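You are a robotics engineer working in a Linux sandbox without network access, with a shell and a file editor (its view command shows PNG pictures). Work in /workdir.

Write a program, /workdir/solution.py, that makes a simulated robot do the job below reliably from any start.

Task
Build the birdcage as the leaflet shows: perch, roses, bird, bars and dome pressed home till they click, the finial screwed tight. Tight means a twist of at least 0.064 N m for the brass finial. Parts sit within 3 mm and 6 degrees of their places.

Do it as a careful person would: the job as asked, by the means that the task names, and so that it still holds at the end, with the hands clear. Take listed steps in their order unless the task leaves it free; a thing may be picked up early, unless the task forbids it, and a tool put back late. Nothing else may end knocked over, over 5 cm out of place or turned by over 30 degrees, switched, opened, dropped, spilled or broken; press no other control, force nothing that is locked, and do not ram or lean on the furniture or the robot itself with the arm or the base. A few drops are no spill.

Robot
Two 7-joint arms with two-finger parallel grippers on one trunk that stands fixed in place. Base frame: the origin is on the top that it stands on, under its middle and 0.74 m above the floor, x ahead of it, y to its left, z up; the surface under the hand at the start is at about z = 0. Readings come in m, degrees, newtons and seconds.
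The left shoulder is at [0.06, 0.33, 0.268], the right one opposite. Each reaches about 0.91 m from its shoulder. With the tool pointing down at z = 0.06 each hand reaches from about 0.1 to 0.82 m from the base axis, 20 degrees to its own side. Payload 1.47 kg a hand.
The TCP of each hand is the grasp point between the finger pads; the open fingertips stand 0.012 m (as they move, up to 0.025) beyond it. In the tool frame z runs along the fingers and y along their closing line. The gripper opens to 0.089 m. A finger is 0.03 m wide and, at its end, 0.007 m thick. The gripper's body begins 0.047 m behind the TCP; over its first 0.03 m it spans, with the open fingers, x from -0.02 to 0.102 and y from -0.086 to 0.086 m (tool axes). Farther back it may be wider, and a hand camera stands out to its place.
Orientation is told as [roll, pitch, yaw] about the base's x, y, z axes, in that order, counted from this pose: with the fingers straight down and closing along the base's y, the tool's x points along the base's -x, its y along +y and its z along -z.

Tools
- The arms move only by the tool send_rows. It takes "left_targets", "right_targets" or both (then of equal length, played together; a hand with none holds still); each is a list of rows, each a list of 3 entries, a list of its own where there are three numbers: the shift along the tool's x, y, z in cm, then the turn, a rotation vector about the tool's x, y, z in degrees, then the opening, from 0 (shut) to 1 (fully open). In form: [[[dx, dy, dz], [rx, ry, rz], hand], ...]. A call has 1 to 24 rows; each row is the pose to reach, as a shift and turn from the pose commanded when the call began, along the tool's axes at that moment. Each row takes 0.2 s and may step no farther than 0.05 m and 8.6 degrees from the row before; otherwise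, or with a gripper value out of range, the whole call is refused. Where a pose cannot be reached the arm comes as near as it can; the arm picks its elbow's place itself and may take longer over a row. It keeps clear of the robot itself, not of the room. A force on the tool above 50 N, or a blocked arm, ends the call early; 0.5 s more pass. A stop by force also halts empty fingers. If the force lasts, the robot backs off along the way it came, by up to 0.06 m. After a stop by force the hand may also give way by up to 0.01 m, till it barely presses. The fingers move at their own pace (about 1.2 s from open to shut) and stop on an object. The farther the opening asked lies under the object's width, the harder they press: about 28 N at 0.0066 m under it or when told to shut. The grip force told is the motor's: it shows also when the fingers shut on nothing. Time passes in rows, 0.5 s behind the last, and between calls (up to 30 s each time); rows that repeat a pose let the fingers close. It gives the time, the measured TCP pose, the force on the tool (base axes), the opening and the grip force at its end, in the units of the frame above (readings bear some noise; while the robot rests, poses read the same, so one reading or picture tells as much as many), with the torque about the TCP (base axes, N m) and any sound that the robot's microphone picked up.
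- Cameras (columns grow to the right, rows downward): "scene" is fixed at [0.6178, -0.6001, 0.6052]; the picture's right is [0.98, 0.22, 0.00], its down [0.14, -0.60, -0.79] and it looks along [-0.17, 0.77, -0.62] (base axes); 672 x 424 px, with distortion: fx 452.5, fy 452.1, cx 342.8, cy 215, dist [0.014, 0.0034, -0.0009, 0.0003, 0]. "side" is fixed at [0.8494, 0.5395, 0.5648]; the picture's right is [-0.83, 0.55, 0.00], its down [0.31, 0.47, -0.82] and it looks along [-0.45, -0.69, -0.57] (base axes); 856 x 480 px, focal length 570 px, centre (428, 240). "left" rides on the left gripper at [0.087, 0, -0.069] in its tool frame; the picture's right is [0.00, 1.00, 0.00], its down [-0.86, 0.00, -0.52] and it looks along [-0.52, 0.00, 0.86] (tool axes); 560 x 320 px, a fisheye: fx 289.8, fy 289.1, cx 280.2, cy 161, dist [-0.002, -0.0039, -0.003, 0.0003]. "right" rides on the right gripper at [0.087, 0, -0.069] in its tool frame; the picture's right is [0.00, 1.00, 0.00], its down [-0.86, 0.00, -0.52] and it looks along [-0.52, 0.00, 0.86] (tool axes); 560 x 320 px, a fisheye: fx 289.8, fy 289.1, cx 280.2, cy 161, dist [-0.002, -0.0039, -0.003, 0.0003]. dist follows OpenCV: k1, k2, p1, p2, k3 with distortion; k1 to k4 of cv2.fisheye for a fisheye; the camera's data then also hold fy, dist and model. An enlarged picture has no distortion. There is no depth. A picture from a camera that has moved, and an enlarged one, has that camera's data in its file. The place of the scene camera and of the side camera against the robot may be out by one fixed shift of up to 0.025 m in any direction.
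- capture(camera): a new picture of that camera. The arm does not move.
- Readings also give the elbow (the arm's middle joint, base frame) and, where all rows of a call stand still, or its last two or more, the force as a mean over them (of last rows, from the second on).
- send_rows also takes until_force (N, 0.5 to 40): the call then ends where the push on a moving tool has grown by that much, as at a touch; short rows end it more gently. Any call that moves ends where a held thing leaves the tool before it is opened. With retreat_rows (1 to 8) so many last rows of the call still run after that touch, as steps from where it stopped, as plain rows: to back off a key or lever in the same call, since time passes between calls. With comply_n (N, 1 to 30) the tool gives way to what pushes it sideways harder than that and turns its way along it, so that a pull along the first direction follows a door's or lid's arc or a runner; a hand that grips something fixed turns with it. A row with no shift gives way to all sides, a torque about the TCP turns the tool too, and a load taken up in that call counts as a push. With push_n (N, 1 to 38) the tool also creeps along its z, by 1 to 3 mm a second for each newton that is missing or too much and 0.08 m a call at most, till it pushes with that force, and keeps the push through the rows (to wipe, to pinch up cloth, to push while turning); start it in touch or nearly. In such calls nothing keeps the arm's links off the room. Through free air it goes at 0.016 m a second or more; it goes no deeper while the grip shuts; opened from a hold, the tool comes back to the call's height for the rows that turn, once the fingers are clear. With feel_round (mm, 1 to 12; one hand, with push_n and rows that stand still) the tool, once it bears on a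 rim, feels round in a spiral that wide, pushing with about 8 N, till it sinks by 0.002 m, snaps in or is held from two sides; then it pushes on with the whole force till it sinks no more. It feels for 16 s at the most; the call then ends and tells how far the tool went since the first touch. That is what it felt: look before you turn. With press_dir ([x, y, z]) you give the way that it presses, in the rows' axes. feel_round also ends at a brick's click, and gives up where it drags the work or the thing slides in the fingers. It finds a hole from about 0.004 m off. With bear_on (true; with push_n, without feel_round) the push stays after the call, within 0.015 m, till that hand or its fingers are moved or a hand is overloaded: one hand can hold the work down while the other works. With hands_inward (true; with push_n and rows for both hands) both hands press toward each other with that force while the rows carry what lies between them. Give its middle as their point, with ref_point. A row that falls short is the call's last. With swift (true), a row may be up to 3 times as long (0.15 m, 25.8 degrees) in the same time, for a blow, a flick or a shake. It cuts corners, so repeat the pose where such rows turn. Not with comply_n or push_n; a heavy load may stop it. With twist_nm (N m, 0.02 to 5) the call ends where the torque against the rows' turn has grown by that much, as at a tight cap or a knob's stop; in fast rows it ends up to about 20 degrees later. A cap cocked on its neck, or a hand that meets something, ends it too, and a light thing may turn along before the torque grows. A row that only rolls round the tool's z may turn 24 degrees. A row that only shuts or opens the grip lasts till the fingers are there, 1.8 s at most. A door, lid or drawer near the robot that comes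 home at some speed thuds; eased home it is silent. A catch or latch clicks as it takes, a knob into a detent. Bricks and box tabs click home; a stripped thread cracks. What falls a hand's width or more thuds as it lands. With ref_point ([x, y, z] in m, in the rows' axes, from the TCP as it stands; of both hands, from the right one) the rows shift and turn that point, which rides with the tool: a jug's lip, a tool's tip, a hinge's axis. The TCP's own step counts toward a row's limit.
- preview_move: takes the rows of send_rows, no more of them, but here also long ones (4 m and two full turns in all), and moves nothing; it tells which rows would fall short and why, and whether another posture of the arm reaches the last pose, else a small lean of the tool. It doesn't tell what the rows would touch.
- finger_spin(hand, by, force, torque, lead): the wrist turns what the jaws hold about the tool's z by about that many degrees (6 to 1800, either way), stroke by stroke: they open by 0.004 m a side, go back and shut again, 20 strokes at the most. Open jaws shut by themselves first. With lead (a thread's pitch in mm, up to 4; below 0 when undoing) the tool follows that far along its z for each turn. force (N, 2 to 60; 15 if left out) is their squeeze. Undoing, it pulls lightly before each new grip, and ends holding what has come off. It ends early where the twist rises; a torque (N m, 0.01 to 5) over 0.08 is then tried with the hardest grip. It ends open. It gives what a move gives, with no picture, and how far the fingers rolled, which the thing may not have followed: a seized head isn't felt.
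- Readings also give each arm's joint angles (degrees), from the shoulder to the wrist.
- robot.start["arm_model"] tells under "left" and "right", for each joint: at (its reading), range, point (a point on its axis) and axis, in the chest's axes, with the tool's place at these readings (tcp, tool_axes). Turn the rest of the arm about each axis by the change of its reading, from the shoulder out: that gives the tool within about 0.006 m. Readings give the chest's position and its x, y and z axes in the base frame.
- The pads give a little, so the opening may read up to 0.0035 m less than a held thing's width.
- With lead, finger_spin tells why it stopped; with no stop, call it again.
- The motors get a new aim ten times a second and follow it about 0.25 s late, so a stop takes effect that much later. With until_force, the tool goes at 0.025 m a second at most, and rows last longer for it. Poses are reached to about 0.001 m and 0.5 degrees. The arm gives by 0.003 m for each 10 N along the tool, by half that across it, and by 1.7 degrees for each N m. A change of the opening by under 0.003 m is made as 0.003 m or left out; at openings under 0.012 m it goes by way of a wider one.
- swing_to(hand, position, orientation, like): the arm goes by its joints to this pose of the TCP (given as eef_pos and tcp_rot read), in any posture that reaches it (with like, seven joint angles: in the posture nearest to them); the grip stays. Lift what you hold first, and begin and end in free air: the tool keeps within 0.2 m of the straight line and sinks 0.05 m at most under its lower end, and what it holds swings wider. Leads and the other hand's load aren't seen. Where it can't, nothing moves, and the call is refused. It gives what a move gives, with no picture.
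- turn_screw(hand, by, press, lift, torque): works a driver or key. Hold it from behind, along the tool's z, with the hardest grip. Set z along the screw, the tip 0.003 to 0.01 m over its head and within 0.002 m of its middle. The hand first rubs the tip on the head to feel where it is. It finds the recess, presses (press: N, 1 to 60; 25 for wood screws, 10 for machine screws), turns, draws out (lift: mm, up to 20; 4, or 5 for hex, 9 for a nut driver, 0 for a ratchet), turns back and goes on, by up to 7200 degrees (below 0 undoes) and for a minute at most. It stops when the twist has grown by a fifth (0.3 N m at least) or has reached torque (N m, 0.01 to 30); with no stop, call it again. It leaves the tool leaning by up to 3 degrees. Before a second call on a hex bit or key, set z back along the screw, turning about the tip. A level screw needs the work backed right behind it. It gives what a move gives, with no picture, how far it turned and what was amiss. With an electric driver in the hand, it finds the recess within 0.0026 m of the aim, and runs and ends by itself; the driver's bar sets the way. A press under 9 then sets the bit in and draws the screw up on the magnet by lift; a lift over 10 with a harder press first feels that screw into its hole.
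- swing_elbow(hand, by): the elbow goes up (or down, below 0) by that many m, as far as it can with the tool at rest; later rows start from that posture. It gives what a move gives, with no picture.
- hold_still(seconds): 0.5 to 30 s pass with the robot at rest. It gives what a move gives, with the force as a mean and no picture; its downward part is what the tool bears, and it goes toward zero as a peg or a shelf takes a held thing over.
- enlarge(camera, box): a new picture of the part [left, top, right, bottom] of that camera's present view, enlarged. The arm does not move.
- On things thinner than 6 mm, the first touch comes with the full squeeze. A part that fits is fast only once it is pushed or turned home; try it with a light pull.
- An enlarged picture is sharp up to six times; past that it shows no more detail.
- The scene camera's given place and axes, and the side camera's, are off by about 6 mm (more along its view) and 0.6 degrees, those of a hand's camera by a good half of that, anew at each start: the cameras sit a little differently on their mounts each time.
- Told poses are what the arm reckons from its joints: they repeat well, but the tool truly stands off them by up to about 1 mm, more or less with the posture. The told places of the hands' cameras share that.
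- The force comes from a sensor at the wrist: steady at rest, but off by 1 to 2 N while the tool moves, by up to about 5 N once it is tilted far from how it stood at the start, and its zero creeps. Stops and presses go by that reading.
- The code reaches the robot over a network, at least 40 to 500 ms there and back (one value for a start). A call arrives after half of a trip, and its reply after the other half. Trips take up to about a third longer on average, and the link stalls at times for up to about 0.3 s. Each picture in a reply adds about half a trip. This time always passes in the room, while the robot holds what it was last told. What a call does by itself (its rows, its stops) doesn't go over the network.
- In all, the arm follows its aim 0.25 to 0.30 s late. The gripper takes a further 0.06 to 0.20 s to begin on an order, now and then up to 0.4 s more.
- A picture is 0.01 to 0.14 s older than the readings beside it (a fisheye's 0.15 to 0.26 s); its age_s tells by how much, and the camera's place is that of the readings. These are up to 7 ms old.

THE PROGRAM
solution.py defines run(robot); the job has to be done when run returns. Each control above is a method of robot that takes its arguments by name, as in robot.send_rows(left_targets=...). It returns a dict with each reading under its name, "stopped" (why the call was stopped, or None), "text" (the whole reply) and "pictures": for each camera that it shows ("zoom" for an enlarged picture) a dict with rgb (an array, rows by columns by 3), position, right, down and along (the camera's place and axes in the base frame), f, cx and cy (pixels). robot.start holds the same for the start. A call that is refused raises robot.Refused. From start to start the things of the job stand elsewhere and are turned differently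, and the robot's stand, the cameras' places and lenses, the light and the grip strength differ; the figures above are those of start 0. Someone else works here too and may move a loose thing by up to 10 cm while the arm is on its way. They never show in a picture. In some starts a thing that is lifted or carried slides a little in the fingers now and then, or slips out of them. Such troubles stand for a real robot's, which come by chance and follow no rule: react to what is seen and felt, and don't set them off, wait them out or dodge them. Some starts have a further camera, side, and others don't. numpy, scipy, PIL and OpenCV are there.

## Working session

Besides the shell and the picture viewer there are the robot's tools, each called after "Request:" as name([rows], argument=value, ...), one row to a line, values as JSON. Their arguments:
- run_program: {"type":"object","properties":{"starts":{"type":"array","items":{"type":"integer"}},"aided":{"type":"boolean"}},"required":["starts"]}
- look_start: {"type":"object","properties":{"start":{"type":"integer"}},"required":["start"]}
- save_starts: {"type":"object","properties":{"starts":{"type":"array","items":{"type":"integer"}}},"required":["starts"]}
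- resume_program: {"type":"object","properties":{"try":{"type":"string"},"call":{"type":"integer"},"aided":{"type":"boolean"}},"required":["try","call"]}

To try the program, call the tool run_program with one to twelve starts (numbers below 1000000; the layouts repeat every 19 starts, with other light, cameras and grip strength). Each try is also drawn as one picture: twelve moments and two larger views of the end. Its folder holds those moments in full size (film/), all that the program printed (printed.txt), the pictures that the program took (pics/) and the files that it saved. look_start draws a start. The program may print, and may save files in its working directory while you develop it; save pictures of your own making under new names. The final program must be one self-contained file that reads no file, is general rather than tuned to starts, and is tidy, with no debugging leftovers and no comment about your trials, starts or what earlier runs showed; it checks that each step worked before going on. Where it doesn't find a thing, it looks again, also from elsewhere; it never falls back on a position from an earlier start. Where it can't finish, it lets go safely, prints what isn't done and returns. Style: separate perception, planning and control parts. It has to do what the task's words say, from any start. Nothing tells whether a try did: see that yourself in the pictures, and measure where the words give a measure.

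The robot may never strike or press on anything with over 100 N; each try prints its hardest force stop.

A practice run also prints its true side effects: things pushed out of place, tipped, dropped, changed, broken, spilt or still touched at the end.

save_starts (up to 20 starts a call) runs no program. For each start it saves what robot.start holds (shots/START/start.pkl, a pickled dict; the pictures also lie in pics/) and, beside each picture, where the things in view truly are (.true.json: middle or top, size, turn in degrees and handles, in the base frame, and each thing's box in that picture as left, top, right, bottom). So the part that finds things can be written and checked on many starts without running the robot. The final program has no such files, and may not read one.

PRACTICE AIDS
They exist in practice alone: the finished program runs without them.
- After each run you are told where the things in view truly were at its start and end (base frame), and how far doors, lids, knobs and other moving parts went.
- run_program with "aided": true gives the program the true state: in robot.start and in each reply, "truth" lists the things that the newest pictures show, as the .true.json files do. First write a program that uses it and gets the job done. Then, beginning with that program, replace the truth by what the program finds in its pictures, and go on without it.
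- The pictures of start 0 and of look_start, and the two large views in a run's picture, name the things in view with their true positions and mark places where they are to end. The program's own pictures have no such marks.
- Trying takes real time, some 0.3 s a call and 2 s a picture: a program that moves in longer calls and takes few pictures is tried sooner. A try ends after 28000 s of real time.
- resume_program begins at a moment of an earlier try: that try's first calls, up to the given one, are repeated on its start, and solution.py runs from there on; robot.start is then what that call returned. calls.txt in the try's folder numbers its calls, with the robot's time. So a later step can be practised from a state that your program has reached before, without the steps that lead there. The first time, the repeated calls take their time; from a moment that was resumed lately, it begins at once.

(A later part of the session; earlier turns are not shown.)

```bash
cd /workdir; cat src/e_planning.py
```

```text
# ======================================================================================================
# Planning, part 1: the arms, the room they have, and the ways to hold each part
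# ======================================================================================================

NO_WAY = float('inf')
GOOD_ENOUGH = 0.25        # a search doesn't go on for a saving as small as this
ROUGH = 30                # the cost of having to move a part before it can be taken properly
STAND_OFF = 45 * MM       # a hand comes in straight along its fingers from this far
EASY_POSTURES = np.radians([(50, 0, -25, 100, 0, 75, 0), (80, 0, -55, 100, 0, 75, 0), (20, 0, 5, 100, 0, 75, 0)])
LINK_RADIUS = 0.05
REARMOST = -0.13          # the x behind which no link goes: the robot stands with its back to a wall


class Arm:
    """The kinematics of one arm; side is 1 for the left one and -1 for the right one."""

    def __init__(self, model, chest, side):
        self.side = side
        self.zero = np.radians(model['at'])
        self.low, self.high = np.radians(model['range']).T + np.radians([[6], [-6]])
        self.points, self.axes = carry(chest, model['point']), np.array(model['axis']) @ chest[:3, :3].T
        self.tool = chest @ pose(axes(model['tool_axes'][2], np.array(model['tool_axes'][0])), model['tcp'])
        self.shoulder = self.points[1]
        self.roll_sense = np.sign(self.axes[6] @ self.tool[:3, 2])

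    def forward(self, joints):
        """The tool's pose, and a point on each joint's axis and that axis."""
        rotation, shift, points, directions = np.eye(3), ORIGIN, np.zeros((7, 3)), np.zeros((7, 3))
        for index, turned in enumerate(joints - self.zero):
            points[index], directions[index] = rotation @ self.points[index] + shift, rotation @ self.axes[index]
            rotation = rotation @ cv2.Rodrigues(self.axes[index] * turned)[0]
            shift = points[index] - rotation @ self.points[index]
        return pose(rotation, shift) @ self.tool, points, directions

    def solve(self, tool, joints, wrap=False):
        """Joint angles near the given ones that reach this pose, or None; with wrap the wrist may roll right round."""
        for _ in range(40):
            reached, points, directions = self.forward(joints)
            error = twist_to(reached, tool) * (1, 1, 1, 0.3, 0.3, 0.3)
            size = np.linalg.norm(error)
            if size < 0.3 * MM:
                return joints if self.low[6] <= joints[6] <= self.high[6] else None
            slopes = np.vstack([np.cross(directions, reached[:3, 3] - points).T, 0.3 * directions.T])
            joints = joints + slopes.T @ np.linalg.solve(slopes @ slopes.T + 1e-4 * np.eye(6), error * min(1, 0.15 / size))
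            roll = (joints[6] + np.pi) % (2 * np.pi) - np.pi if wrap else joints[6]
            joints = np.r_[np.clip(joints, self.low, self.high)[:6], roll]
        return None

    def rolled_towards(self, tool, joints):
        """These joint angles, with the last one set to bring the tool's x axis nearest to that of the pose."""
        wanted = self.forward(joints)[0][:3, :3].T @ tool[:3, 0]
        return np.r_[joints[:6], joints[6] + self.roll_sense * np.radians(bearing(wanted))]

    def balls(self, joints):
        """The centres of balls that together make up the arm's links."""
        tool, points, directions = self.forward(joints)
        shoulder, wrist = points[1] - self.side * 0.085 * directions[1], points[5] + self.side * 0.045 * directions[5]
        corners = [shoulder, points[3], wrist, points[5], backed(tool, 0.2)[:3, 3]]
        return np.vstack([np.linspace(a, b, count) for a, b, count in zip(corners, corners[1:], (6, 6, 2, 3))])

    def strain(self, joints):
        room = np.minimum(joints - self.low, self.high - joints)
        return 0.3 * np.sum((joints - EASY_POSTURES[0]) ** 2 * (1, 1, 1, 1, 1, 1, 0.1)) + np.sum(np.maximum(0.3 - room, 0)) * 5


def box_gap(opening, points, most=0.03):
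    """The least distance, up to most, between the gripper and points that are told in the tool's frame."""
    points = np.column_stack([points[:, 0], np.abs(points[:, 1]), points[:, 2]])
    for low, high in np.delete(gripper_boxes(opening), np.s_[4:8], axis=0):
        near = points[(points[:, 2] > low[2] - most) & (points[:, 2] < high[2] + most) & (points[:, 1] < high[1] + most)]
        outside = np.maximum(np.maximum(low - near, near - high), 0)
        most = min(most, np.sqrt(np.einsum('ij,ij->i', outside, outside).min(initial=1)))
    return most


def crowding(gap, wanted=12 * MM):
    """The cost of passing this near to something."""
    return max(wanted / gap - 1, 0) if gap > wanted / 16 else NO_WAY


class Room:
    """What a hand has to keep clear of: the surfaces, the leaflet, the things and further points."""

    def __init__(self, scene, besides=(), further=()):
        self.scene = scene
        foot, low, high = scene.leaflet
        leaflet = block((0, low, 0), (0, high, LEAFLET_HEIGHT), 6 * MM)
        leaflet[:, 0] = foot - leaflet[:, 2] / LEAFLET_SLOPE
        clouds = [thing.cloud for thing in scene.things(*besides)]
        self.cloud = thinned(np.vstack([leaflet, *clouds, *further]), 2.5 * MM)
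        self.tree = cKDTree(self.cloud)

    def height(self, points):
        """How far the lowest of these points is above the table or the board."""
        return np.min(points[:, 2] - self.scene.surface(points[:, :2]))

    def floor_gap(self, tool, opening):
        return self.height(carry(tool, np.vstack(gripper_solids(opening))))

    def gripper_gap(self, tool, opening):
        local = carry(inverse(tool), self.cloud)
        return box_gap(opening, local[(local[:, 2] < 0.06) & (np.abs(local[:, 1]) < 0.12) & (np.abs(local[:, 0]) < 0.15)])

    def squeeze(self, tool, *openings):
        """The cost of the tightness in which a gripper comes in to a pose and works there with these openings."""
        if min(self.floor_gap(tool, opening) for opening in openings) < 1.2 * MM:
            return NO_WAY
        cost = crowding(self.gripper_gap(tool, max(openings)))
        for distance in (0.02, STAND_OFF) if cost < NO_WAY else ():
            cost = max(cost, crowding(self.gripper_gap(backed(tool, distance), max(openings))))
        return cost

    def gap(self, points, most=0.1):
        return min(self.tree.query(points, distance_upper_bound=most)[0].min(), most)

    def links_gap(self, arm, joints):
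        balls = arm.balls(joints)
        return min(self.gap(balls), self.height(balls), balls[:, 0].min() - REARMOST) - LINK_RADIUS

    def sight_cost(self, point, camera):
        """The cost of the things that stand in the way of looking at a point."""
        way = np.linspace(point, camera, 40)
        return 3 * max(0.0, 1 - self.gap(way[way[:, 2] > point[2] + 0.018]) / 0.012)


@dataclass(frozen=True, eq=False)
class Grasp:
    tool: np.ndarray      # the tool's pose in the frame of the part
    width: float
    cost: float
    fits: bool            # whether the part can be fitted when it is held so
    rough: bool = False   # whether it is only good for moving the part to a free spot


def pinches(point, approach, closing, width, overlaps, offsets=(0,), cost=0.0, fits=False):
    """Grasps with the fingertips so many mm past a point and the fingers' middle so many mm beside it.

    The first overlap and the first offset are the best ones. The camera may be on either side.
    """
    approach = unit(approach)
    across = unit(np.cross(closing, approach))
    for (i, overlap), (j, offset), side in itertools.product(enumerate(overlaps), enumerate(offsets), (1, -1)):
        centre = (np.array(point) + overlap * approach + offset * across) * MM - fingertips(width * MM) * approach
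        yield Grasp(pose(axes(approach, side * across), centre), width * MM, cost + 0.5 * i + 0.4 * j, fits)


def leaning(point, width, overlaps, offsets, leans, cost=0.0):
    """Grasps across a part's z axis from its +x side, leaning by these angles towards its top."""
    return [grasp for lean in leans
            for grasp in pinches(point, turn(Y, -lean) @ -X, Y, width, overlaps, offsets, cost + abs(lean) / 40)]


def rolled(grasps, angles):
    return [replace(grasp, tool=pose(turn(Z, angle)) @ grasp.tool) for grasp in grasps for angle in angles]


TAIL = turn(Y, -32)
GRASPS = {
    perch: [*pinches((0, 0, 37), -Z, Y, 14, (14,), (0, 6), fits=True),
            *leaning((0, 0, 1.4), 18, (6, 3.5), (-6, 0, -11, 6, 11), (0, 15, -15, 30, -30)),
            *leaning((0, 0, -5), 8, (6, 4), (-12,), (0,), cost=2)],
    rose: [*pinches((0, 0, 6), -Z, Y, 31.7, (7, 6), (0, 4, 7, 9), fits=True),
           *(grasp for lean, offsets in ((8, (0, 5, -5, 9)), (16, (5, 9)))
             for grasp in pinches((0, 0, 6), turn(Y, lean) @ -Z, Y, 31.7, (7,), offsets, lean / 8, True)),
           *pinches((0, 0, 6), -Z, Y, 31.7, (4.3,), (0, 4, 7), 15, True),
           *pinches((0, 0, -6), Z, Y, 3.8, (5,), (0, 6, 11))],
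    bird: [*pinches((3, 0, 14.5), -Z, Y, 22, (5.5,), (0, -6, 6), fits=True),
           *rolled(leaning((0, 0, -5), 3.8, (7, 4), (-12.3,), (0,)), range(0, 360, 15)),
           *(grasp for side in (1, -1) for lean in (0, 20, -20) for grasp in pinches(
               (20, 0, 20) + 6 * TAIL[:, 0], TAIL @ turn(Z, lean) @ (side * Y), side * TAIL[:, 2], 4, (5,), (-12.5,), 3))],
    bar: [*pinches((0, 0, 96), -Z, Y, 12, (10,), fits=True),
          *leaning((0, 0, 48), 6, (3.5,), (0, -12, 12, -22), (0,))],
    ring: [*pinches((50.6, 0, 4.5), -Z, X, 19.8, (3.5,), fits=True)],
    dome: [*pinches((0, 0, 56), -Z, Y, 22, (5,), (0, 6), fits=True)],
    finial: [*pinches((0, 0, 7.5), -Z, Y, 24, (3.5,), fits=True),
             *leaning((0, 0, 7.5), 24, (4,), (0, 8, -8), range(-75, 76, 15))],
}


def rough_grasps(thing):
    """Pinches from all sides in which the pads meet a thing at points that lie about opposite each other."""
    height = thing.middle[2] - thing.cloud[:, 2].min()
    for yaw, lean in itertools.product(range(0, 360, 15), (0, 15, -15, 30, -30, 45, 60)):
        frame = pose(turn(Z, yaw) @ turn(Y, lean) @ FINGERS_DOWN, thing.middle)
        cloud, rise = carry(inverse(frame), thing.cloud), frame[2, 0]
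        offsets = np.arange(cloud[:, 0].min() - 9 * MM, cloud[:, 0].max() + 12 * MM, 6 * MM)
        for offset, clearance in itertools.product(offsets, (1.6 * MM, 6 * MM, 13 * MM)):
            tips = (height - clearance + offset * rise - 16 * MM * abs(rise)) / -frame[2, 2]
            pinched = cloud[(np.abs(cloud[:, 0] - offset) < 15 * MM) & (cloud[:, 2] < tips)]
            if len(pinched) < 10:
                continue
            low, high = pinched[:, 1].min(), pinched[:, 1].max()
            touches = np.array([pinched[np.abs(pinched[:, 1] - side) < 0.5 * MM].mean(0) for side in (low, high)])
            askew = np.linalg.norm((touches[1] - touches[0])[::2]) / (high - low + 4 * MM)
            inside = min(tips - touches[:, 2].max(), 15 * MM - np.abs(touches[:, 0] - offset).max())
            if high - low < 0.07 and askew < 0.4 and inside > 1.5 * MM:
                tool = frame @ pose(position=(offset, (low + high) / 2, tips - fingertips(high - low)))
                cost = ROUGH + 15 * askew + 15 * MM / inside + 100 * abs(touches[:, 0].mean())
                cost += 20 * (thing.kind is rose and high - low < 0.027)      # its petals hold only across the rim
                yield Grasp(inverse(thing.place) @ tool, round(high - low, 3), cost, False, True)


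# ======================================================================================================
# Planning, part 2: choosing hands, grasps, places and routes
# ======================================================================================================

@dataclass
class Pick:
    hand: 'Hand'
    grasp: Grasp
    tool: np.ndarray
    opening: float        # of the fingers while they come in


def cheapest(options, *further):
    """The least cost among (cost, option) pairs and its option, or None. Further costs are added as they are needed."""
    queue = [(cost, index, 0, option) for index, (cost, option) in enumerate(options) if cost < NO_WAY]
    heapq.heapify(queue)
    while queue:
        cost, index, done, option = heapq.heappop(queue)
        if done == len(further):
            return cost + done * GOOD_ENOUGH, option
        cost += further[done](option) - GOOD_ENOUGH
        if cost < NO_WAY:
            heapq.heappush(queue, (cost, index, done + 1, option))
    return NO_WAY, None


def tilt_cost(tool):
    return (angle_between(tool[:3, 2], -Z) / 30) ** 2


def camera_aimed(hand, point, distance, along, fingers):
    """The tool pose at which a hand's camera looks along a direction at a point, with the fingers to one side."""
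    down = axes(along, fingers)[:, 0]
    return pose(axes(along, np.cross(down, along)), point - distance * unit(along)) @ inverse(hand.eye)


@functools.lru_cache(maxsize=None)
def meeting_spots(side):
    """Costs and poses for a handover: z points from the giver to the taker, x halfway between their fingers."""
    return [(5 * height + (abs(yaw) + abs(lean)) / 60, pose(turn(Z, yaw) @ turn(Y, lean) @ axes(-side * Y, -Z), (0.46, 0, height)))
            for height, yaw, lean in itertools.product((0.1, 0.17, 0.28), (0, 30, -30), (0, -25))]


class Planner:
    def __init__(self, scene, hands):
        self.scene, self.hands = scene, hands
        self.in_vain = []     # the poses from which parts were to be taken and were not

    def other(self, hand):
        return self.hands[self.hands[0] is hand]

    def rest(self, hand):
        side = hand.arm.side
        return fingers_down((0.42, self.scene.board[0][1, 3] + 0.42 * side, 0.3), 120 * side)

    def room_for(self, hand):
        """The room that a hand has, with the other one where it now is."""
        other = self.other(hand)
        links = other.arm.balls(other.joints)[6:, None] + ellipsoid(ORIGIN, LINK_RADIUS, count=60)
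        further = [links.reshape(-1, 3), carry(other.pose, np.vstack(gripper_solids(other.opening)))]
        if other.load:
            further.append(carry(other.pose, other.load.cloud))
        return Room(self.scene, further=further)

    def posture(self, hand, tool, room):
        """The cost of reaching a pose and the joint angles for it."""
        best = NO_WAY, None
        for easy in EASY_POSTURES:
            joints = hand.arm.solve(tool, hand.arm.rolled_towards(tool, easy), wrap=True)
            if joints is not None:
                cramp = crowding(room.links_gap(hand.arm, joints), 15 * MM)
                best = min(best, (hand.arm.strain(joints) + cramp, joints), key=lambda pair: pair[0])
                if cramp == 0:
                    break
        return best

    def stance(self, hand, tool, room, watched=None):
        """The cost of the posture in which a hand comes in to a pose, with a point in sight."""
        strain, joints = self.posture(hand, backed(tool, STAND_OFF), room)
        if joints is None or hand.arm.solve(tool, joints) is None:
            return NO_WAY
        return strain + (0 if watched is None else room.sight_cost(watched, (backed(tool, STAND_OFF) @ hand.eye)[:3, 3]))

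    def viewpoint(self, hand, thing, unlike=None):
        """A pose from which a hand's camera sees a thing well, from another side than from the pose unlike."""
        room, point = Room(self.scene, [thing]), thing.middle
        options = [(2 * rise + (0 if unlike is None else 3 * max(0, heading(yaw) @ -unlike[:3, 0] - 0.2)),
                    fingers_down((*point[:2], thing.cloud[:, 2].max() + rise), yaw))
                   for rise in (0.11, 0.16, 0.23) for yaw in range(0, 360, 30)]
        return cheapest(options, lambda tool: room.sight_cost(point, (tool @ hand.eye)[:3, 3]),
                        lambda tool: crowding(room.gripper_gap(tool, hand.opening), 0.03),
                        lambda tool: self.posture(hand, tool, room)[0])[1]

    def seating(self, hand, kind, grip, goal, width):
        """The cost of fitting a part that has the pose grip in a hand, and the tool's pose for it."""
        room, tools = Room(self.scene, [plinth]), [place @ inverse(grip) for place in kind.alike(goal)]
        clearance = carry(tools[0], np.vstack(gripper_solids(width)))[:, 2].min() - PLINTH_TOP
        return cheapest([(tilt_cost(tool) + crowding(clearance + kind.peg - kind.entry, 6 * MM), tool) for tool in tools],
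                        lambda tool: room.squeeze(tool, width + 6 * MM), lambda tool: self.stance(hand, tool, room, goal[:3, 3]))

    def picking(self, thing, sequel):
        """The least cost of picking a thing up and going on from there, and the Pick for it."""
        best = self.best_pick(thing, thing.kind.alike(thing.place), GRASPS[thing.kind], sequel)
        if best[0] > ROUGH + 15:
            return min(best, self.best_pick(thing, [thing.place], rough_grasps(thing), lambda *_: 0), key=lambda pair: pair[0])
        return best

    def best_pick(self, thing, places, grasps, sequel):
        room, options = Room(self.scene, [thing]), []
        for place, grasp in itertools.product(places, grasps):
            tool = place @ grasp.tool
            if tool[2, 2] < -0.3:
                cost = grasp.cost + tilt_cost(tool) + 8 * tool[2, 1] ** 2 + (0 if grasp.fits else 12)
                cost += 4 * sum(np.linalg.norm(twist_to(tried, tool) / spread(10, 25)) < 1 for tried in self.in_vain)
                options += [(cost + extra + max(0, -8 * hand.arm.side * tool[1, 3]),
                             Pick(hand, grasp, tool, round(grasp.width + 2 * slack * MM, 4)))
                            for hand in self.hands for slack, extra in ((6, 0), (4, 0.5), (2.5, 1.5))]
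        return cheapest(options, lambda pick: room.squeeze(pick.tool, pick.grasp.width, pick.opening),
                        lambda pick: self.stance(pick.hand, pick.tool, room, thing.middle),
                        lambda pick: sequel(pick.hand, pick.grasp))

    def sequel(self, kind, goal):
        """A function that tells the cost of getting a part to its goal once a hand holds it by a grasp."""
        @functools.lru_cache(maxsize=None)
        def cost_of(hand, grasp):
            grip = inverse(grasp.tool)
            if grasp.fits:
                return self.seating(hand, kind, grip, goal, grasp.width)[0]
            cost = self.handover(hand, kind, grip, grasp.width)[0] / 3
            return cost if cost < NO_WAY else 20 + self.setting_down(hand, kind, grip, grasp.width)[0]

        return cost_of

    def choosing(self, kind, sequel):
        """Of the loose things of a kind, the one that is in the way or else easiest to take, and the Pick for it if there is one."""
        things = self.scene.of_kind(kind)
        in_the_way = [thing for thing in things if thing.score > SURE and self.scene.on_plinth(thing.cloud[:, :2]).any()]
        picks = [(*self.picking(thing, sequel), thing) for thing in in_the_way or things]
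        _, pick, thing = min(picks, key=lambda option: min(option[0], 99) - 5 * option[2].score, default=(NO_WAY, None, None))
        return thing, pick

    def still_good(self, pick, tool, thing):
        """Whether a Pick can be made with the tool at this pose in place of the planned one."""
        return (np.linalg.norm(twist_to(pick.tool, tool) / spread(8, 16)) < 1
                and Room(self.scene, [thing]).squeeze(tool, pick.grasp.width, pick.opening) < NO_WAY)

    def sighting(self, hand, tool):
        """Two poses from which a hand's camera sees the cage from different sides, the last being the given one."""
        room = Room(self.scene)
        pivot = pose(position=carry(tool, hand.load.place[:3, 3]))
        options = [(abs(abs(roll) - 90) / 30 + 30 * lift, shifted(pivot, lift * Z) @ pose(turn(Z, roll)) @ inverse(pivot) @ tool)
                   for roll in (90, -90, 60, -60, 120, -120) for lift in (0, 0.03, 0.07)]
        _, other = cheapest(options, lambda post: crowding(self.gap_at(hand, post, room), 0.02) + self.posture(hand, post, room)[0])
        return [other, tool]

    def handover(self, giver, kind, grip, opening):
        """The cost of handing a part over, and the giver's pose for it and the other hand's Pick."""
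        taker, room, options = self.other(giver), Room(self.scene), []
        giver_cloud = np.vstack(gripper_solids(opening))
        for place, grasp in itertools.product(kind.alike(grip, 45), [grasp for grasp in GRASPS[kind] if grasp.fits]):
            local, spread_to = place @ grasp.tool, round(grasp.width + 12 * MM, 4)
            cramp = crowding(box_gap(spread_to, carry(inverse(local), giver_cloud), 6 * MM), 6 * MM)
            if cramp < NO_WAY:
                meeting = inverse(pose(axes(Z - local[:3, 2], Z + local[:3, 2] + X / 100), place[:3, 3]))
                for cost, spot in meeting_spots(giver.arm.side):
                    options.append((grasp.cost + cramp + cost, (spot @ meeting, Pick(taker, grasp, spot @ meeting @ local, spread_to))))
        return cheapest(options, lambda option: crowding(room.gap(carry(option[0] @ grip, kind.shape.cloud)), 0.03),
                        lambda option: room.squeeze(option[0], opening + 12 * MM) + room.squeeze(option[1].tool, option[1].opening),
                        lambda option: self.stance(giver, option[0], room) + self.stance(taker, option[1].tool, room))

    def free_spots(self, room, count=6):
        """The places on the board that lie farthest from everything."""
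        spots = cells_of(TABLE)[::5, ::5].reshape(-1, 2)
        spots = spots[(self.scene.beyond_board(spots) < -0.04) & (np.abs(spots[:, 1]) < 0.3)]
        free = room.tree.query(np.insert(spots, 2, 0.03, axis=1))[0] + 0.1 * spots[:, 0]
        for _ in range(count):
            spot = spots[np.argmax(free)]
            free[np.linalg.norm(spots - spot, axis=1) < 0.08] = 0
            yield np.r_[spot, BOARD_HEIGHT]

    def setting_down(self, hand, kind, grip, opening):
        """The cost of setting a part down in a free spot, as nearly upright as may be, and its pose there."""
        room, options = Room(self.scene), []
        for spot, (up, lift) in itertools.product(self.free_spots(room), kind.rests):
            rest = resting(kind, up, 0)
            for place in kind.alike(rest) if lift == 0 else ():
                for yaw in range(0, 360, 30) if (place @ inverse(grip))[2, 2] < -0.3 and abs(up[2]) < 1 else (0,):
                    there = pose(turn(Z, yaw), spot) @ place
                    options.append((angle_between(up, Z) / 5 + tilt_cost(there @ inverse(grip)), there))

        def regrasp_cost(place):
            return NO_WAY if self.best_pick(Thing(kind, place), kind.alike(place), GRASPS[kind], lambda *_: 0)[1] is None else 0

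        return cheapest(options, lambda place: room.squeeze(shifted(place @ inverse(grip), 2 * MM * Z), opening, opening + 8 * MM),
                        lambda place: self.stance(hand, place @ inverse(grip), room), regrasp_cost)

    def lowering(self, hand):
        """A pose over a free spot from which a hand can go straight down till its load touches."""
        room = Room(self.scene)
        options = [(rank + abs(yaw - 130) / 100, fingers_down(spot + 0.2 * Z, yaw * hand.arm.side))
                   for rank, spot in enumerate(self.free_spots(room)) for yaw in range(-50, 310, 30)]
        return cheapest(options, lambda tool: room.squeeze(shifted(tool, -0.17 * Z), hand.opening + 10 * MM),
                        lambda tool: self.posture(hand, tool, room)[0] + self.stance(hand, shifted(tool, -0.17 * Z), room))[1]

    def tamping(self, hand, thing):
        """The pose at which a hand's shut fingers bear on the top of a fitted thing."""
        over = fingers_down((thing.kind.shape.cloud[:, 2].max() + fingertips(0)) * Z, 0)
        return self.seating(hand, thing.kind, inverse(over), thing.place, 0)[1]

    def gauging(self, hand):
        """Three poses in which a hand shows the foot of its load to the other one's camera, and that hand's pose."""
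        room, watcher, side = Room(self.scene), self.other(hand), hand.arm.side
        foot = carry(hand.load.place, -hand.load.kind.peg / 2 * Z)
        options = []
        for x, y, height, yaw in itertools.product((0.47, 0.52, 0.42), (0, 0.08, -0.08), (0.09, 0.15, 0.24, 0.3), (0, 20, -20)):
            point, lean = np.array([x, y, height]), turn(Z, yaw) @ turn(X, -25 * side)
            shown = [pose(lean @ turn(Z, side * roll) @ FINGERS_DOWN, point) @ pose(position=-foot[2] * Z) for roll in (40, 140, 240)]
            options.append((4 * height + 3 * abs(y) + abs(yaw) / 60,
                            (point, shown, camera_aimed(watcher, point, 0.2, lean @ (side * Y), Z))))

        def view_cost(option):
            point, along = option[0], (option[2] @ watcher.eye)[:3, 2]
            behind = np.linspace(point - 0.2 * along, point + along * (point[2] - BOARD_HEIGHT) / -along[2], 50)
            return min(crowding(room.gap(behind), 0.025), 2) + crowding(room.gap(point[None]), 0.04)

        def poses(option):
            return [(watcher, option[2])] + [(hand, tool) for tool in option[1]]

        return cheapest(options, view_cost,
                        lambda option: sum(crowding(room.gripper_gap(tool, who.opening), 0.025) for who, tool in poses(option)),
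                        lambda option: sum(self.posture(who, tool, room)[0] for who, tool in poses(option)) / 2)[1]

    def gap_at(self, hand, tool, room):
        """The least gap round a hand and its load at a pose."""
        gaps = [room.gripper_gap(tool, hand.opening), room.floor_gap(tool, hand.opening)]
        if hand.load:
            cloud = carry(tool, hand.load.cloud)
            gaps += [room.gap(cloud, 0.03), room.height(cloud)]
        return min(gaps)

    def passable(self, hand, start, end, room):
        """Whether the arm, the gripper and the load keep clear of everything on a swing between two postures.

        The tool may go as even turns of the joints take it, in a straight line, or anywhere between the two.
        """
        count = int(np.abs((end - start) * (3, 3, 3, 3, 2, 2, 1)).max() / 0.1) + 2
        first, last = (hand.arm.forward(joints)[0][:3, 3] for joints in (start, end))
        for joints, straight in zip(np.linspace(start, end, count), np.linspace(first, last, count)):
            tool = hand.arm.forward(joints)[0]
            aside = straight - tool[:3, 3]
            shifts = np.linspace(ORIGIN, aside, int(np.linalg.norm(aside) / 0.02 + 1.8))
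            margin = 15 * MM + 0.1 * min(np.linalg.norm(straight - first), np.linalg.norm(straight - last), 0.1)
            if room.links_gap(hand.arm, joints) < MM or any(self.gap_at(hand, shifted(tool, shift), room) < margin
                                                            for shift in shifts):
                return False
        return True

    def lifts(self, hand, tool, room):
        """The heights above a pose to and from which a hand can go straight."""
        least = min(self.gap_at(hand, tool, room), 8 * MM) - MM
        free = itertools.takewhile(lambda lift: self.gap_at(hand, shifted(tool, lift * Z), room) > least,
                                   np.arange(17) * 15 * MM)
        return list(free)[::3]

    def routes(self, hand, tool):
        """Ways to a pose, shortest first: a pose straight above the hand, one above the aim, and a posture for that."""
        room, here = self.room_for(hand), hand.aim
        starts = {rise: hand.arm.solve(shifted(here, rise * Z), hand.joints) for rise in self.lifts(hand, here, room)}
        ends = {drop: self.posture(hand, shifted(tool, drop * Z), room)[1] for drop in self.lifts(hand, tool, room)}
        for rise, drop in sorted(itertools.product(starts, ends), key=sum):
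            start, end = starts[rise], ends[drop]
            if start is not None and end is not None and self.passable(hand, start, end, room):
                yield shifted(here, rise * Z), shifted(tool, drop * Z), end
```

```bash
cd /workdir; cat src/f_control.py
```

```text
# ======================================================================================================
# Control: moving, feeling and looking with one hand
# ======================================================================================================

NOMINAL_EYE = pose(axes((-0.517, 0, 0.856), Y), (0.087, 0, -0.068))


class Mishap(Exception):
    """A step didn't work out."""


class Loss(Mishap):
    """A part has left the fingers."""


class BadGrip(Mishap):
    """A part is of no use the way it sits in the fingers."""


class Link:
    """The robot, its latest readings and what it has heard."""

    def __init__(self, robot):
        self.robot, self.readings, self.clicked = robot, robot.start, False

    def call(self, name, **arguments):
        try:
            reply = getattr(self.robot, name)(**arguments)
        except self.robot.Refused as refusal:
            raise Mishap(f'{name} was refused: {refusal}') from refusal
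        if 'left_eef_pos' in reply:
            self.readings = reply
        self.clicked |= any(line.startswith('heard') and ('snap' in line or 'click' in line)
                            for line in reply['text'].splitlines())
        return reply


class Hand:
    def __init__(self, link, name):
        self.link, self.name = link, name
        start = link.robot.start
        chest = pose(np.array(start['chest axes']).T, start['chest position'])
        self.arm = Arm(start['arm_model'][name], chest, 1 if name == 'left' else -1)
        self.aim = self.pose          # the pose last commanded, which the rows count from
        self.asked = self.opening     # the opening last commanded
        self.eye = NOMINAL_EYE        # the camera's pose in the tool's frame
        self.calibrated = False
        self.lens = self.cast = None
        self.load = None              # the thing in the fingers, with its place told in the tool's frame
        self.held_by = None           # the grasp that holds it
        self.idle_force, self.idle_torque = np.zeros(3), 0.0

    def reading(self, name):
        return self.link.readings[f'{self.name}_{name}']

    @property
    def pose(self):
        turned = Rotation.from_euler('xyz', self.reading('tcp_rot'), degrees=True).as_matrix()
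        return pose(turned @ FINGERS_DOWN, self.reading('eef_pos'))

    @property
    def joints(self):
        return np.radians(self.reading('joint angles'))

    @property
    def opening(self):
        return round(max(self.reading('grip_width'), 0), 3)

    @property
    def push(self):
        """The force on the tool beyond that in free air."""
        return self.reading('ft_force') - self.idle_force

    def holds(self):
        return self.reading('grip_width') > self.asked + 1.2 * MM

    def check_load(self):
        if self.load and not self.holds():
            lost, self.load = self.load, None
            raise Loss(f'the {lost.kind.name} slipped out of the fingers')

    def send(self, poses, **options):
        rows = []
        for target in poses:
            twist = twist_to(np.eye(4), inverse(self.aim) @ target)
            rows.append([(100 * twist[:3]).tolist(), np.degrees(twist[3:]).tolist(), min(float(self.asked / FULL_OPENING), 1)])
        return self.link.call('send_rows', **{f'{self.name}_targets': rows}, **options)

    def move(self, target, step=0.025, rest=0, **stop):
        """Goes straight to a pose. With a stop (until_force or twist_nm) it tells whether that ended the move."""
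        twist = twist_to(self.aim, target)
        if np.abs(twist).max() < 1e-6 and not rest:
            return False
        count = int(max(np.linalg.norm(twist[:3]) / step, np.degrees(np.linalg.norm(twist[3:])) / 6)) + 1
        poses = [between(self.aim, target, (index + 1) / count) for index in range(count)] + [target] * rest
        for first in range(0, len(poses), 24):
            rows = poses[first:first + 24]
            stopped = self.send(rows, **stop)['stopped']
            if stopped:
                way = rows[-1][:3, 3] - self.aim[:3, 3]
                share = (self.pose[:3, 3] - self.aim[:3, 3]) @ way / (way @ way + 1e-12)
                self.aim = between(self.aim, rows[-1], share) if 'until_force' in stop else self.pose
                self.check_load()
                if not stop:
                    raise Mishap(f'the {self.name} hand was stopped: {stopped}')
                return True
            self.aim = rows[-1]
        self.check_load()
        return False

    def shift(self, shift, **options):
        return self.move(shifted(self.aim, shift), **options)

    def swing(self, tool, joints):
        """Goes to a pose by the joints, and tells whether the robot took the order."""
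        if np.abs(twist_to(self.aim, tool)).max() < 1e-6:
            return True
        angles = Rotation.from_matrix(tool[:3, :3] @ FINGERS_DOWN).as_euler('xyz', degrees=True)
        try:
            stopped = self.link.call('swing_to', hand=self.name, position=tool[:3, 3].tolist(),
                                     orientation=angles.tolist(), like=np.degrees(joints).tolist())['stopped']
        except Mishap as refusal:
            note('refused', refusal)
            return False
        self.aim = self.pose if stopped else tool
        self.check_load()
        if stopped:
            raise Mishap(f'the {self.name} arm was stopped: {stopped}')
        return True

    def tare(self):
        self.idle_force, self.idle_torque = np.array(self.reading('ft_force')), self.reading('ft_torque')[2]

    def grip(self, opening):
        self.asked = float(np.clip(opening, 0, FULL_OPENING))
        self.send([self.aim])

    def grip_lightly(self, first):
        """Closes to an opening and then, in steps that the gripper can make, to some 4.6 mm under what it meets."""
        asked = first
        while asked > first - 14 * MM:
            self.grip(asked)
            note('grasp', asked, self.reading('grip_width'), self.reading('gripper_force'), self.push)
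            asked = min(asked - 3.05 * MM, self.reading('grip_width') - 4.6 * MM)
            if self.reading('grip_width') - asked > 5.5 * MM:
                break

    def grasp(self, kind, grasp, tool):
        """Makes a grasp that was planned with the tool at this pose; a light one on a rose's paper petals."""
        opening = self.asked
        if kind is rose and grasp.width > 6 * MM:
            self.grip_lightly(grasp.width + (2 if grasp.rough else -2) * MM)
        else:
            self.grip(0)
            note('grasp', 0, self.reading('grip_width'), self.reading('gripper_force'), self.push)
        if not self.holds() or not grasp.rough and abs(self.opening - grasp.width) > max(3.5 * MM, 0.18 * grasp.width):
            self.grip(opening)
            raise Mishap(f'the fingers did not close on the {kind.name}')
        planned = inverse(self.pose) @ tool
        centred = shifted(planned, -carry(planned, fingertips(grasp.width) * Z)[1] * Y)
        self.load, self.held_by = Thing(kind, centred @ inverse(grasp.tool)), grasp

    def let_go(self, slack):
        self.load = None
        self.grip(self.opening + 2 * slack)

    def leave(self, slack, distance=STAND_OFF):
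        """Lets go and backs off along the fingers."""
        self.let_go(slack)
        self.move(backed(self.aim, distance), step=0.01)

    def press(self, most_force, lowest):
        """Pushes straight down, step by step, till a click, a force or a height."""
        line = self.pose
        inward = unit((self.arm.shoulder - line[:3, 3]) * (1, 1, 0))
        for _ in range(45):
            if self.link.clicked or self.push[2] > most_force or self.pose[2, 3] < lowest:
                break
            # Under load the arm yields away from its shoulder; each step makes up for that.
            step = 0.6 * twist_to(self.pose, line)
            step[:3] += 0.15 * MM * self.push + 0.5 * MM * inward * (self.push[2] > 2)
            step[2] = -MM
            self.move(twisted(self.aim, step, self.aim[:3, 3]), rest=1)
            note('press', self.push, twist_to(line, self.pose) * np.r_[[1000] * 3, [57.3] * 3])
        self.relax()

    def relax(self):
        self.move(self.pose, step=2 * MM)

    def roll(self, angle, axis, **stop):
        """Turns the tool clockwise, seen from above, about an upright axis. Tells whether a stop ended that."""
        count = int(abs(angle) / 100) + 1
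        return any(self.move(twisted(self.aim, np.r_[ORIGIN, -np.radians(angle / count) * Z], axis), **stop) for _ in range(count))

    def tighten(self, axis, torque):
        """Turns in small steps, and tells whether two of them running met this torque."""
        met = 0
        for _ in range(30):
            self.roll(2.5, axis)
            met = met + 1 if self.reading('ft_torque')[2] - self.idle_torque > torque else 0
            note('tighten', str(self.reading('ft_torque')), self.push, self.pose[:3, 3])
            if met == 2:
                break
        return met == 2

    def view(self, reply):
        data = next(iter(reply['pictures'].values()))
        if self.cast is None:
            self.cast = board_hue(data['rgb'], USUAL_BOARD_HUE)
        picture = Picture(data, board_hue(data['rgb'], self.cast))
        view = View(picture, self.pose @ self.eye, np.zeros(picture.size[::-1], np.uint8))
        return view.behind(gripper_solids(self.opening)[:8], self.pose, (0.5 if self.calibrated else 6) * MM)

    def look(self):
        """The whole picture of this hand's camera, taken once the arms are at rest."""
        self.link.call('hold_still', seconds=0.5)
        view = self.view(self.link.call('capture', camera=self.name))
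        self.lens = view.picture
        return view

    def enlarge(self, centre, half):
        half = np.clip(half, self.lens.size[0] / 12, self.lens.size[1] / 2 - 1)
        centre = np.clip(centre, half, self.lens.size - half)
        return self.view(self.link.call('enlarge', camera=self.name, box=np.r_[centre - half, centre + half].tolist()))

    def look_at(self, point, size):
        """An enlarged picture of what lies round a point, taken once the arms are at rest."""
        self.link.call('hold_still', seconds=0.5)
        local = carry(inverse(self.pose @ self.eye), point)
        return self.enlarge(self.lens.project(local[None])[0], self.lens.focal[0] * size / 2 / np.linalg.norm(local))
```

```bash
cd /workdir; cat src/g_job.py
```

```text
# ======================================================================================================
# The job
# ======================================================================================================

STEPS = [(kind, pose(turn(Z, 90 if kind is bird else 0), np.array(seat) * MM)) for kind, seats in (
    (perch, [ORIGIN]), (rose, ROSE_HOLES), (bird, [41 * Z]), (bar, BAR_HOLES), (ring, [100 * Z]), (dome, [109 * Z]),
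    (finial, [171 * Z])) for seat in seats]
PECKS = [ORIGIN] * 2 + [radius * MM * heading(angle) for radius in (0.6, 1.3) for angle in (0, 180, 60, 240, 120, 300)]
OUTLOOKS = (0.43, 0), (0.46, -0.05), (0.38, 0.04)      # the x and the sideways shift of one survey after another
ATTEMPTS = 9
TOUCH = 3.0               # N
HOVER = 25 * MM
STROKE = 270              # degrees of the wrist's roll for one grip on the finial
PITCH = 1 * MM
TIGHT = 0.12              # N m; well above the 0.064 asked for, as the torque reads up to 0.02 off


class Builder:
    def __init__(self, robot):
        self.link = Link(robot)
        self.hands = [Hand(self.link, name) for name in ('left', 'right')]
        self.scene = Scene()
        self.plan = Planner(self.scene, self.hands)
        self.outlooks = itertools.cycle(OUTLOOKS)

    def holder(self):
        return next((hand for hand in self.hands if hand.load), None)

    # Getting about

    def travel(self, hand, tool):
        """Takes a hand to a pose, if need be by way of its resting place."""
        def went(aim):
            for above, beyond, joints in itertools.islice(self.plan.routes(hand, aim), 8):
                note('route', hand.name, above[:3, 3], beyond[:3, 3], aim[:3, 3], np.degrees(joints).round())
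                hand.move(above)
                if hand.swing(beyond, joints):
                    hand.move(aim)
                    return True
            return False

        if tool is None:
            raise Mishap(f'the {hand.name} hand has no room')
        if not (went(tool) or went(self.plan.rest(hand)) and went(tool)):
            raise Mishap(f'the {hand.name} hand has no way to its aim')

    def park(self, hand):
        if np.linalg.norm((hand.pose - self.plan.rest(hand))[:3, 3]) > 0.03:
            self.travel(hand, self.plan.rest(hand))

    def work_with(self, hand, tool):
        self.park(self.plan.other(hand))
        self.travel(hand, tool)

    # Looking

    def scan(self):
        """For each hand, wide and enlarged views of its half of the table from straight above."""
        views, (x, aside) = {hand: [] for hand in self.hands}, next(self.outlooks)
        for hand, y in itertools.product(self.hands, np.add((0.4, 0.22, 0.07), aside)):
            if not hand.load and hand.asked < FULL_OPENING:
                hand.grip(FULL_OPENING)
            self.work_with(hand, camera_aimed(hand, np.array([x, hand.arm.side * y, 0]), 0.37, -Z, hand.arm.side * Y))
            views[hand].append(hand.look())
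            views[hand] += [hand.enlarge(hand.lens.size * (column, 0.45), hand.lens.size[0] / 6) for column in (0.37, 0.63)]
        return views

    def calibrate(self, hand):
        """Finds how a hand's camera sits on it, from three views of the plinth between which only the wrist rolls."""
        centre, views = np.r_[self.scene.plinth.place[:2, 3], PLINTH_TOP], []
        self.work_with(hand, fingers_down(centre + 0.22 * Z, 40 * hand.arm.side))
        hand.shift(-0.078 * Z)
        for yaw in (40, 140, 240):
            self.travel(hand, fingers_down(centre + 0.142 * Z, yaw * hand.arm.side))
            views.append(hand.look_at(centre, 0.14))
        hand.shift(0.078 * Z)
        result = fit(HOLES, pose(axes(Z, self.scene.plinth.place[:3, 0]), centre), views,
                     spread((5, 5, 0.05), (0.2, 0.2, 3)), 12 * MM, camera_leeway=spread(4, 0.5))
        views = [replace(view, camera=view.camera @ result.camera_error) for view in views]
        self.scene.plinth.place = self.scene.cage_turned(result.place, views, 45)
        note('calibrate', hand.name, result.score, result.place[:3, 3], twist_to(np.eye(4), result.camera_error) / spread(1, 1),
             views=views, shape=HOLES, place=self.scene.plinth.place)
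        if result.score < 0.7:
            raise Mishap('the plinth is not where it was seen')
        hand.eye, hand.calibrated = hand.eye @ result.camera_error, True
        return result.camera_error

    def survey(self):
        views = self.scan()
        everything = sum(views.values(), [])
        self.scene.read_fixtures(everything)
        if not self.scene.read_plinth(everything):
            raise Mishap('the plinth is not to be seen')
        for hand in reversed(self.hands):
            if not hand.calibrated:
                error = self.calibrate(hand)
                for view in views[hand]:
                    view.camera = view.camera @ error
        self.scene.read_fixtures(everything)
        placed = [thing.kind for thing in self.scene.built + [hand.load for hand in self.hands if hand.load]]
        self.scene.read_things(everything, {kind: kind.count - placed.count(kind) for kind, _ in STEPS},
                               Thing(*STEPS[len(self.scene.built)]))
        self.scene.known = True
        note('survey', scene=self.scene, views=everything)

    def inspect(self, hand, thing, views):
        """Adds the hand's view of a loose thing to the views, and sets the thing's place by them."""
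        views.append(hand.look_at(thing.middle, 2 * thing.kind.shape.radius + 0.035))
        self.scene.known = self.scene.refit(thing, views) if len(views) > 1 else self.scene.find_again(thing, views[0])
        note('inspect', thing.kind.name, self.scene.known, thing.score, thing.middle, thing.place[:3, 2],
             views=views, shape=thing.kind.shape, place=thing.place)
        if not self.scene.known:
            raise Mishap(f'the {thing.kind.name} is not where it was seen')

    def gauge(self, hand):
        """Measures how the load sits in the fingers, from three sides with the other hand's camera."""
        load, watcher, views = hand.load, self.plan.other(hand), []
        if load.kind in (ring, dome):
            views = [hand.look_at(carry(hand.pose, load.middle), 0.15).relative_to(hand.pose)]
            result = fit(load.kind.shape, load.place, views, spread(3, 4), 6 * MM)
        else:
            self.park(watcher)
            watcher.grip(FULL_OPENING)
            point, shown, watching = self.plan.gauging(hand)
            self.work_with(hand, shown[0])
            self.travel(watcher, watching)
            for tool in shown:
                self.travel(hand, tool)
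                view = watcher.look_at(carry(hand.pose, load.middle), 2 * load.kind.shape.radius + 0.02)
                views.append(view.behind(gripper_solids(hand.opening), hand.pose).relative_to(hand.pose))
            result = fit_held(load, views)
        note('gauge', load.kind.name, result.score, twist_to(load.place, result.place) / spread(1, 1),
             twist_to(np.eye(4), result.camera_error) / spread(1, 1),
             views=views, shape=load.kind.shape, place=result.place, error=result.camera_error)
        if result.score < 0.4:
            raise BadGrip(f'the {load.kind.name} is not to be made out in the fingers')
        load.place = result.place

    def sight(self, hand, tool):
        """Looks at the cage from two sides above a pose of the tool, and tells that pose anew by what it sees."""
        before, views, load, host = self.scene.plinth.place, [], hand.load, HOSTS[hand.load.kind]
        for post in self.plan.sighting(hand, shifted(tool, (load.kind.peg + HOVER) * Z)):
            self.work_with(hand, post)
            view = hand.look_at(carry(before, host.middle), 0.15)
            views.append(view.behind(load.kind.shape.solids, hand.pose @ load.place))
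        self.scene.known = self.scene.refit_cage(views, host)
        if not self.scene.known:
            raise Mishap('the cage is not where it was seen')
        return self.scene.plinth.place @ inverse(before) @ tool

    # Taking parts

    def reach(self, hand, tool):
        """Comes in along the fingers, stopping at a touch."""
        hand.move(backed(tool, (tool[:3, 3] - hand.aim[:3, 3]) @ tool[:3, 2]))
        if hand.move(backed(tool, 6 * MM), step=4 * MM, until_force=5) or hand.move(tool, step=1.5 * MM, until_force=4):
            short = (tool[:3, 3] - hand.pose[:3, 3]) @ tool[:3, 2]
            note('reach touched', short / MM, hand.push)
            if short > 2.5 * MM:
                raise Mishap(f'the {hand.name} hand met something on its way in')
            hand.move(backed(tool, short + MM))

    def pick_up(self, kind, goal):
        sequel = self.plan.sequel(kind, goal)
        thing, pick = self.plan.choosing(kind, sequel)
        if thing is None:
            self.scene.known = False
            raise Mishap(f'no {kind.name} is to be seen')
        hand, views = pick.hand if pick else self.hands[int(thing.middle[1] < 0)], []
        hand.grip(FULL_OPENING)
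        for _ in range(1 if pick and kind is not rose else 2):
            self.work_with(hand, self.plan.viewpoint(hand, thing, unlike=pick.tool if pick and not views else hand.pose))
            self.inspect(hand, thing, views)
        for _ in range(3):
            pick, planned = self.plan.picking(thing, sequel)[1], thing.place
            if pick is None:
                break
            hand = pick.hand
            note('pick', hand.name, pick.grasp.rough or GRASPS[kind].index(pick.grasp), pick.grasp.fits, pick.tool[:3, 3], pick.tool[:3, 2], pick.opening)
            hand.grip(pick.opening)
            self.work_with(hand, backed(pick.tool, STAND_OFF))
            self.inspect(hand, thing, views)
            tool = thing.place @ inverse(planned) @ pick.tool
            if self.plan.still_good(pick, tool, thing):
                self.plan.in_vain.append(tool)
                self.reach(hand, tool)
                hand.grasp(kind, pick.grasp, tool)
                self.plan.in_vain.clear()
                self.scene.loose.remove(thing)
                hand.move(backed(hand.aim, STAND_OFF), step=0.01)
                return hand
        thing.score = 0
        raise Mishap(f'there is no room to take the {kind.name}')

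    def hand_over(self, giver, tool, pick):
        taker, kind = pick.hand, giver.load.kind
        taker.grip(pick.opening)
        self.work_with(giver, tool)
        self.travel(taker, backed(pick.tool, STAND_OFF))
        planned, views = giver.load.place, []
        for hand, other in ((giver, taker), (taker, giver)):
            view = hand.look_at(carry(giver.pose, giver.load.middle), 2 * kind.shape.radius + 0.025)
            in_front = [] if kind is rose else gripper_solids(other.opening)
            views.append(view.behind(in_front, other.pose).relative_to(giver.pose))
        result = fit_rose([planned], views) if kind is rose else fit(kind.shape, planned, views, spread(3, 8), 8 * MM)
        note('handover', result.score, twist_to(planned, result.place) / spread(1, 1), views=views, shape=kind.shape,
             place=result.place)
        if result.score < 0.3:
            raise BadGrip(f'the {kind.name} is not to be made out in the fingers')
        tool = giver.pose @ result.place @ inverse(giver.pose @ planned) @ pick.tool
        self.reach(taker, tool)
        taker.grasp(kind, pick.grasp, tool)
        giver.leave(5 * MM, STAND_OFF + 0.02)
        return taker

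    def set_down(self, hand, place):
        thing, tool = Thing(hand.load.kind, place), place @ inverse(hand.load.place)
        self.work_with(hand, shifted(tool, 0.03 * Z))
        hand.move(shifted(tool, -3 * MM * Z), step=1.5 * MM, until_force=TOUCH)
        hand.leave(4 * MM)
        self.scene.loose.append(thing)

    def take(self, kind, goal):
        """Tells the hand that ends up holding a part of this kind in a way in which it can be fitted."""
        for _ in range(4):
            hand = self.holder() or self.pick_up(kind, goal)
            if not hand.held_by.fits and not hand.held_by.rough:
                _, meeting = self.plan.handover(hand, kind, hand.load.place, hand.opening)
                hand = self.hand_over(hand, *meeting) if meeting else hand
            if hand.held_by.fits:
                return hand
            _, place = self.plan.setting_down(hand, kind, hand.load.place, hand.opening)
            if place is None:
                raise BadGrip(f'the {kind.name} cannot be set down the way it is held')
            self.set_down(hand, place)
        raise Mishap(f'the {kind.name} cannot be turned upright')

    # Fitting parts

    def enter(self, hand, tool):
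        """Lowers the load half way into its seat, trying the spots round about if it lands on the rim."""
        peg = hand.load.kind.peg
        foot = carry(hand.load.place, -peg * Z)
        for peck in PECKS:
            hand.move(shifted(tool, peck + (peg + 3 * MM) * Z), step=8 * MM, rest=1)
            hand.tare()
            hand.move(shifted(tool, peck + (peg - 6.5 * MM) * Z), step=MM, until_force=7)
            depth = peg + tool[2, 3] - hand.pose[2, 3]
            note('peck', peck / MM, depth / MM, hand.push, (carry(hand.pose, foot) - carry(tool, foot)) / MM)
            if depth > hand.load.kind.entry:
                return
            hand.shift(4 * MM * Z)
        hand.shift(HOVER * Z)
        raise Mishap(f'the {hand.load.kind.name} did not find its seat')

    def snap(self, hand, tool, thing):
        """Presses the load home as this thing and lets go of it; the ring just comes to lie on the bars."""
        kind, self.link.clicked = thing.kind, False
        self.enter(hand, tool)
        with contextlib.suppress(Loss):
            hand.press(kind.force, tool[2, 3] - 5 * MM)
        note('pressed', self.link.clicked, (hand.pose[:3, 3] - tool[:3, 3]) / MM)
        home = hand.pose[2, 3] < tool[2, 3] + 2.5 * MM if kind is ring else self.link.clicked
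        if hand.load and not home and kind is not rose:
            hand.move(shifted(tool, (kind.peg + HOVER) * Z), step=3 * MM)
            raise BadGrip(f'the {kind.name} did not go home')
        hand.leave(3 * MM)
        if not home:
            self.tamp(hand, thing)

    def tamp(self, hand, thing):
        """Presses a thing that stands in its seat home with the shut fingers."""
        known, self.scene.known, tool = self.scene.known, False, self.plan.tamping(hand, thing)
        if tool is not None:
            hand.grip(0)
            self.travel(hand, shifted(tool, STAND_OFF * Z))
            hand.move(shifted(tool, (thing.kind.peg + 3 * MM) * Z), rest=1)
            hand.tare()
            hand.move(tool, step=MM, until_force=TOUCH)
            hand.press(thing.kind.force, tool[2, 3] - 4 * MM)
            note('tamped', self.link.clicked, (hand.pose[:3, 3] - tool[:3, 3]) / MM)
            hand.shift(STAND_OFF * Z, step=0.01)
        if not self.link.clicked:
            raise Mishap(f'the {thing.kind.name} did not go home')
        self.scene.known = known

    def screw(self, hand, tool):
        """Screws the finial down stroke by stroke and tightens it, bearing on it so that the cage doesn't turn along."""
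        axis, grasp = carry(tool, hand.load.place[:3, 3]), hand.held_by
        hand.move(shifted(tool, (finial.peg + HOVER) * Z))
        hand.roll(-STROKE / 2 - hand.arm.roll_sense * np.degrees(hand.joints[6]), axis)
        self.enter(hand, shifted(hand.aim, -(finial.peg + HOVER) * Z))
        start, seated = pose(hand.aim[:3, :3], hand.pose[:3, 3]), False
        axis = carry(start, hand.load.place[:3, 3])
        for stroke in range(1, 13):
            hand.move(shifted(start, (hand.pose[2, 3] - start[2, 3] - 5 * MM) * Z), step=2 * MM)
            if seated and hand.tighten(axis, TIGHT):
                hand.relax()
                hand.leave(3 * MM)
                return
            seated = hand.roll(STROKE - turned_from(start, hand.aim), axis, twist_nm=0.07)
            note('stroke', stroke, seated, hand.push, (hand.pose[:3, 3] - tool[:3, 3]) / MM, np.degrees(hand.joints[6]))
            hand.relax()
            hand.let_go(4 * MM)
            hand.roll(-turned_from(start, hand.aim), axis)
            height = max(start[2, 3] - stroke * STROKE / 360 * PITCH, tool[2, 3]) + MM
            hand.move(shifted(start, (height - start[2, 3]) * Z))
            hand.tare()
            hand.grasp(finial, grasp, hand.aim)
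        hand.leave(3 * MM)
        raise Mishap('the finial did not get tight')

    def fit_part(self, kind, seat):
        hand = self.take(kind, self.scene.plinth.place @ seat)
        self.gauge(hand)
        _, tool = self.plan.seating(hand, kind, hand.load.place, self.scene.plinth.place @ seat, hand.opening)
        if tool is None:
            raise BadGrip(f'there is no room to fit the {kind.name}')
        tool = self.sight(hand, tool)
        note('ready', builder=self)
        if kind is finial:
            self.screw(hand, tool)
        else:
            self.snap(hand, tool, Thing(kind, self.scene.plinth.place @ seat))
        self.scene.built.append(Thing(kind, seat))

    # The job as a whole

    def draw_back(self):
        for hand in self.hands:
            if self.plan.gap_at(hand, hand.pose, self.plan.room_for(hand)) < 0.02:
                hand.aim = hand.pose
                hand.move(backed(hand.pose, STAND_OFF), step=5 * MM, until_force=8)

    def put_down(self, hand):
        """Lowers the load over a free spot, whichever way it sits in the fingers, and lets go of it there."""
        self.scene.known = False
        self.work_with(hand, self.plan.lowering(hand))
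        hand.shift((BOARD_HEIGHT + fingertips(hand.opening) + 2 * MM - hand.aim[2, 3]) * Z, step=4 * MM, until_force=TOUCH)
        hand.leave(5 * MM, 0.12)

    def attempt(self, action, *arguments):
        """Tells whether an action worked, and prints what went wrong if it didn't."""
        try:
            action(*arguments)
        except Mishap as mishap:
            print(f'{mishap}.'.capitalize())
            self.scene.known &= not isinstance(mishap, Loss)
            if action != self.draw_back:
                self.attempt(self.draw_back)
            if isinstance(mishap, BadGrip):
                self.attempt(self.put_down, self.holder())
            return False
        return True

    def next_step(self):
        note('step', len(self.scene.built), builder=self)
        if not self.scene.known:
            self.survey()
            note('step', len(self.scene.built), 'surveyed', builder=self)
        self.fit_part(*STEPS[len(self.scene.built)])

    def build(self):
        failures = 0
        while len(self.scene.built) < len(STEPS) and failures < ATTEMPTS:
            failures = 0 if self.attempt(self.next_step) else failures + 1
            self.scene.known &= failures == 0 or failures % 2 == 1
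            if failures % 4 == 3 and self.holder():
                self.attempt(self.put_down, self.holder())
        if self.holder():
            self.attempt(self.put_down, self.holder())
        for hand in self.hands:
            self.attempt(self.park, hand)
        left = [kind.name for kind, _ in STEPS[len(self.scene.built):]]
        print(f'Not fitted: {", ".join(left)}.' if left else 'The birdcage is built.')


def run(robot):
    Builder(robot).build()
```

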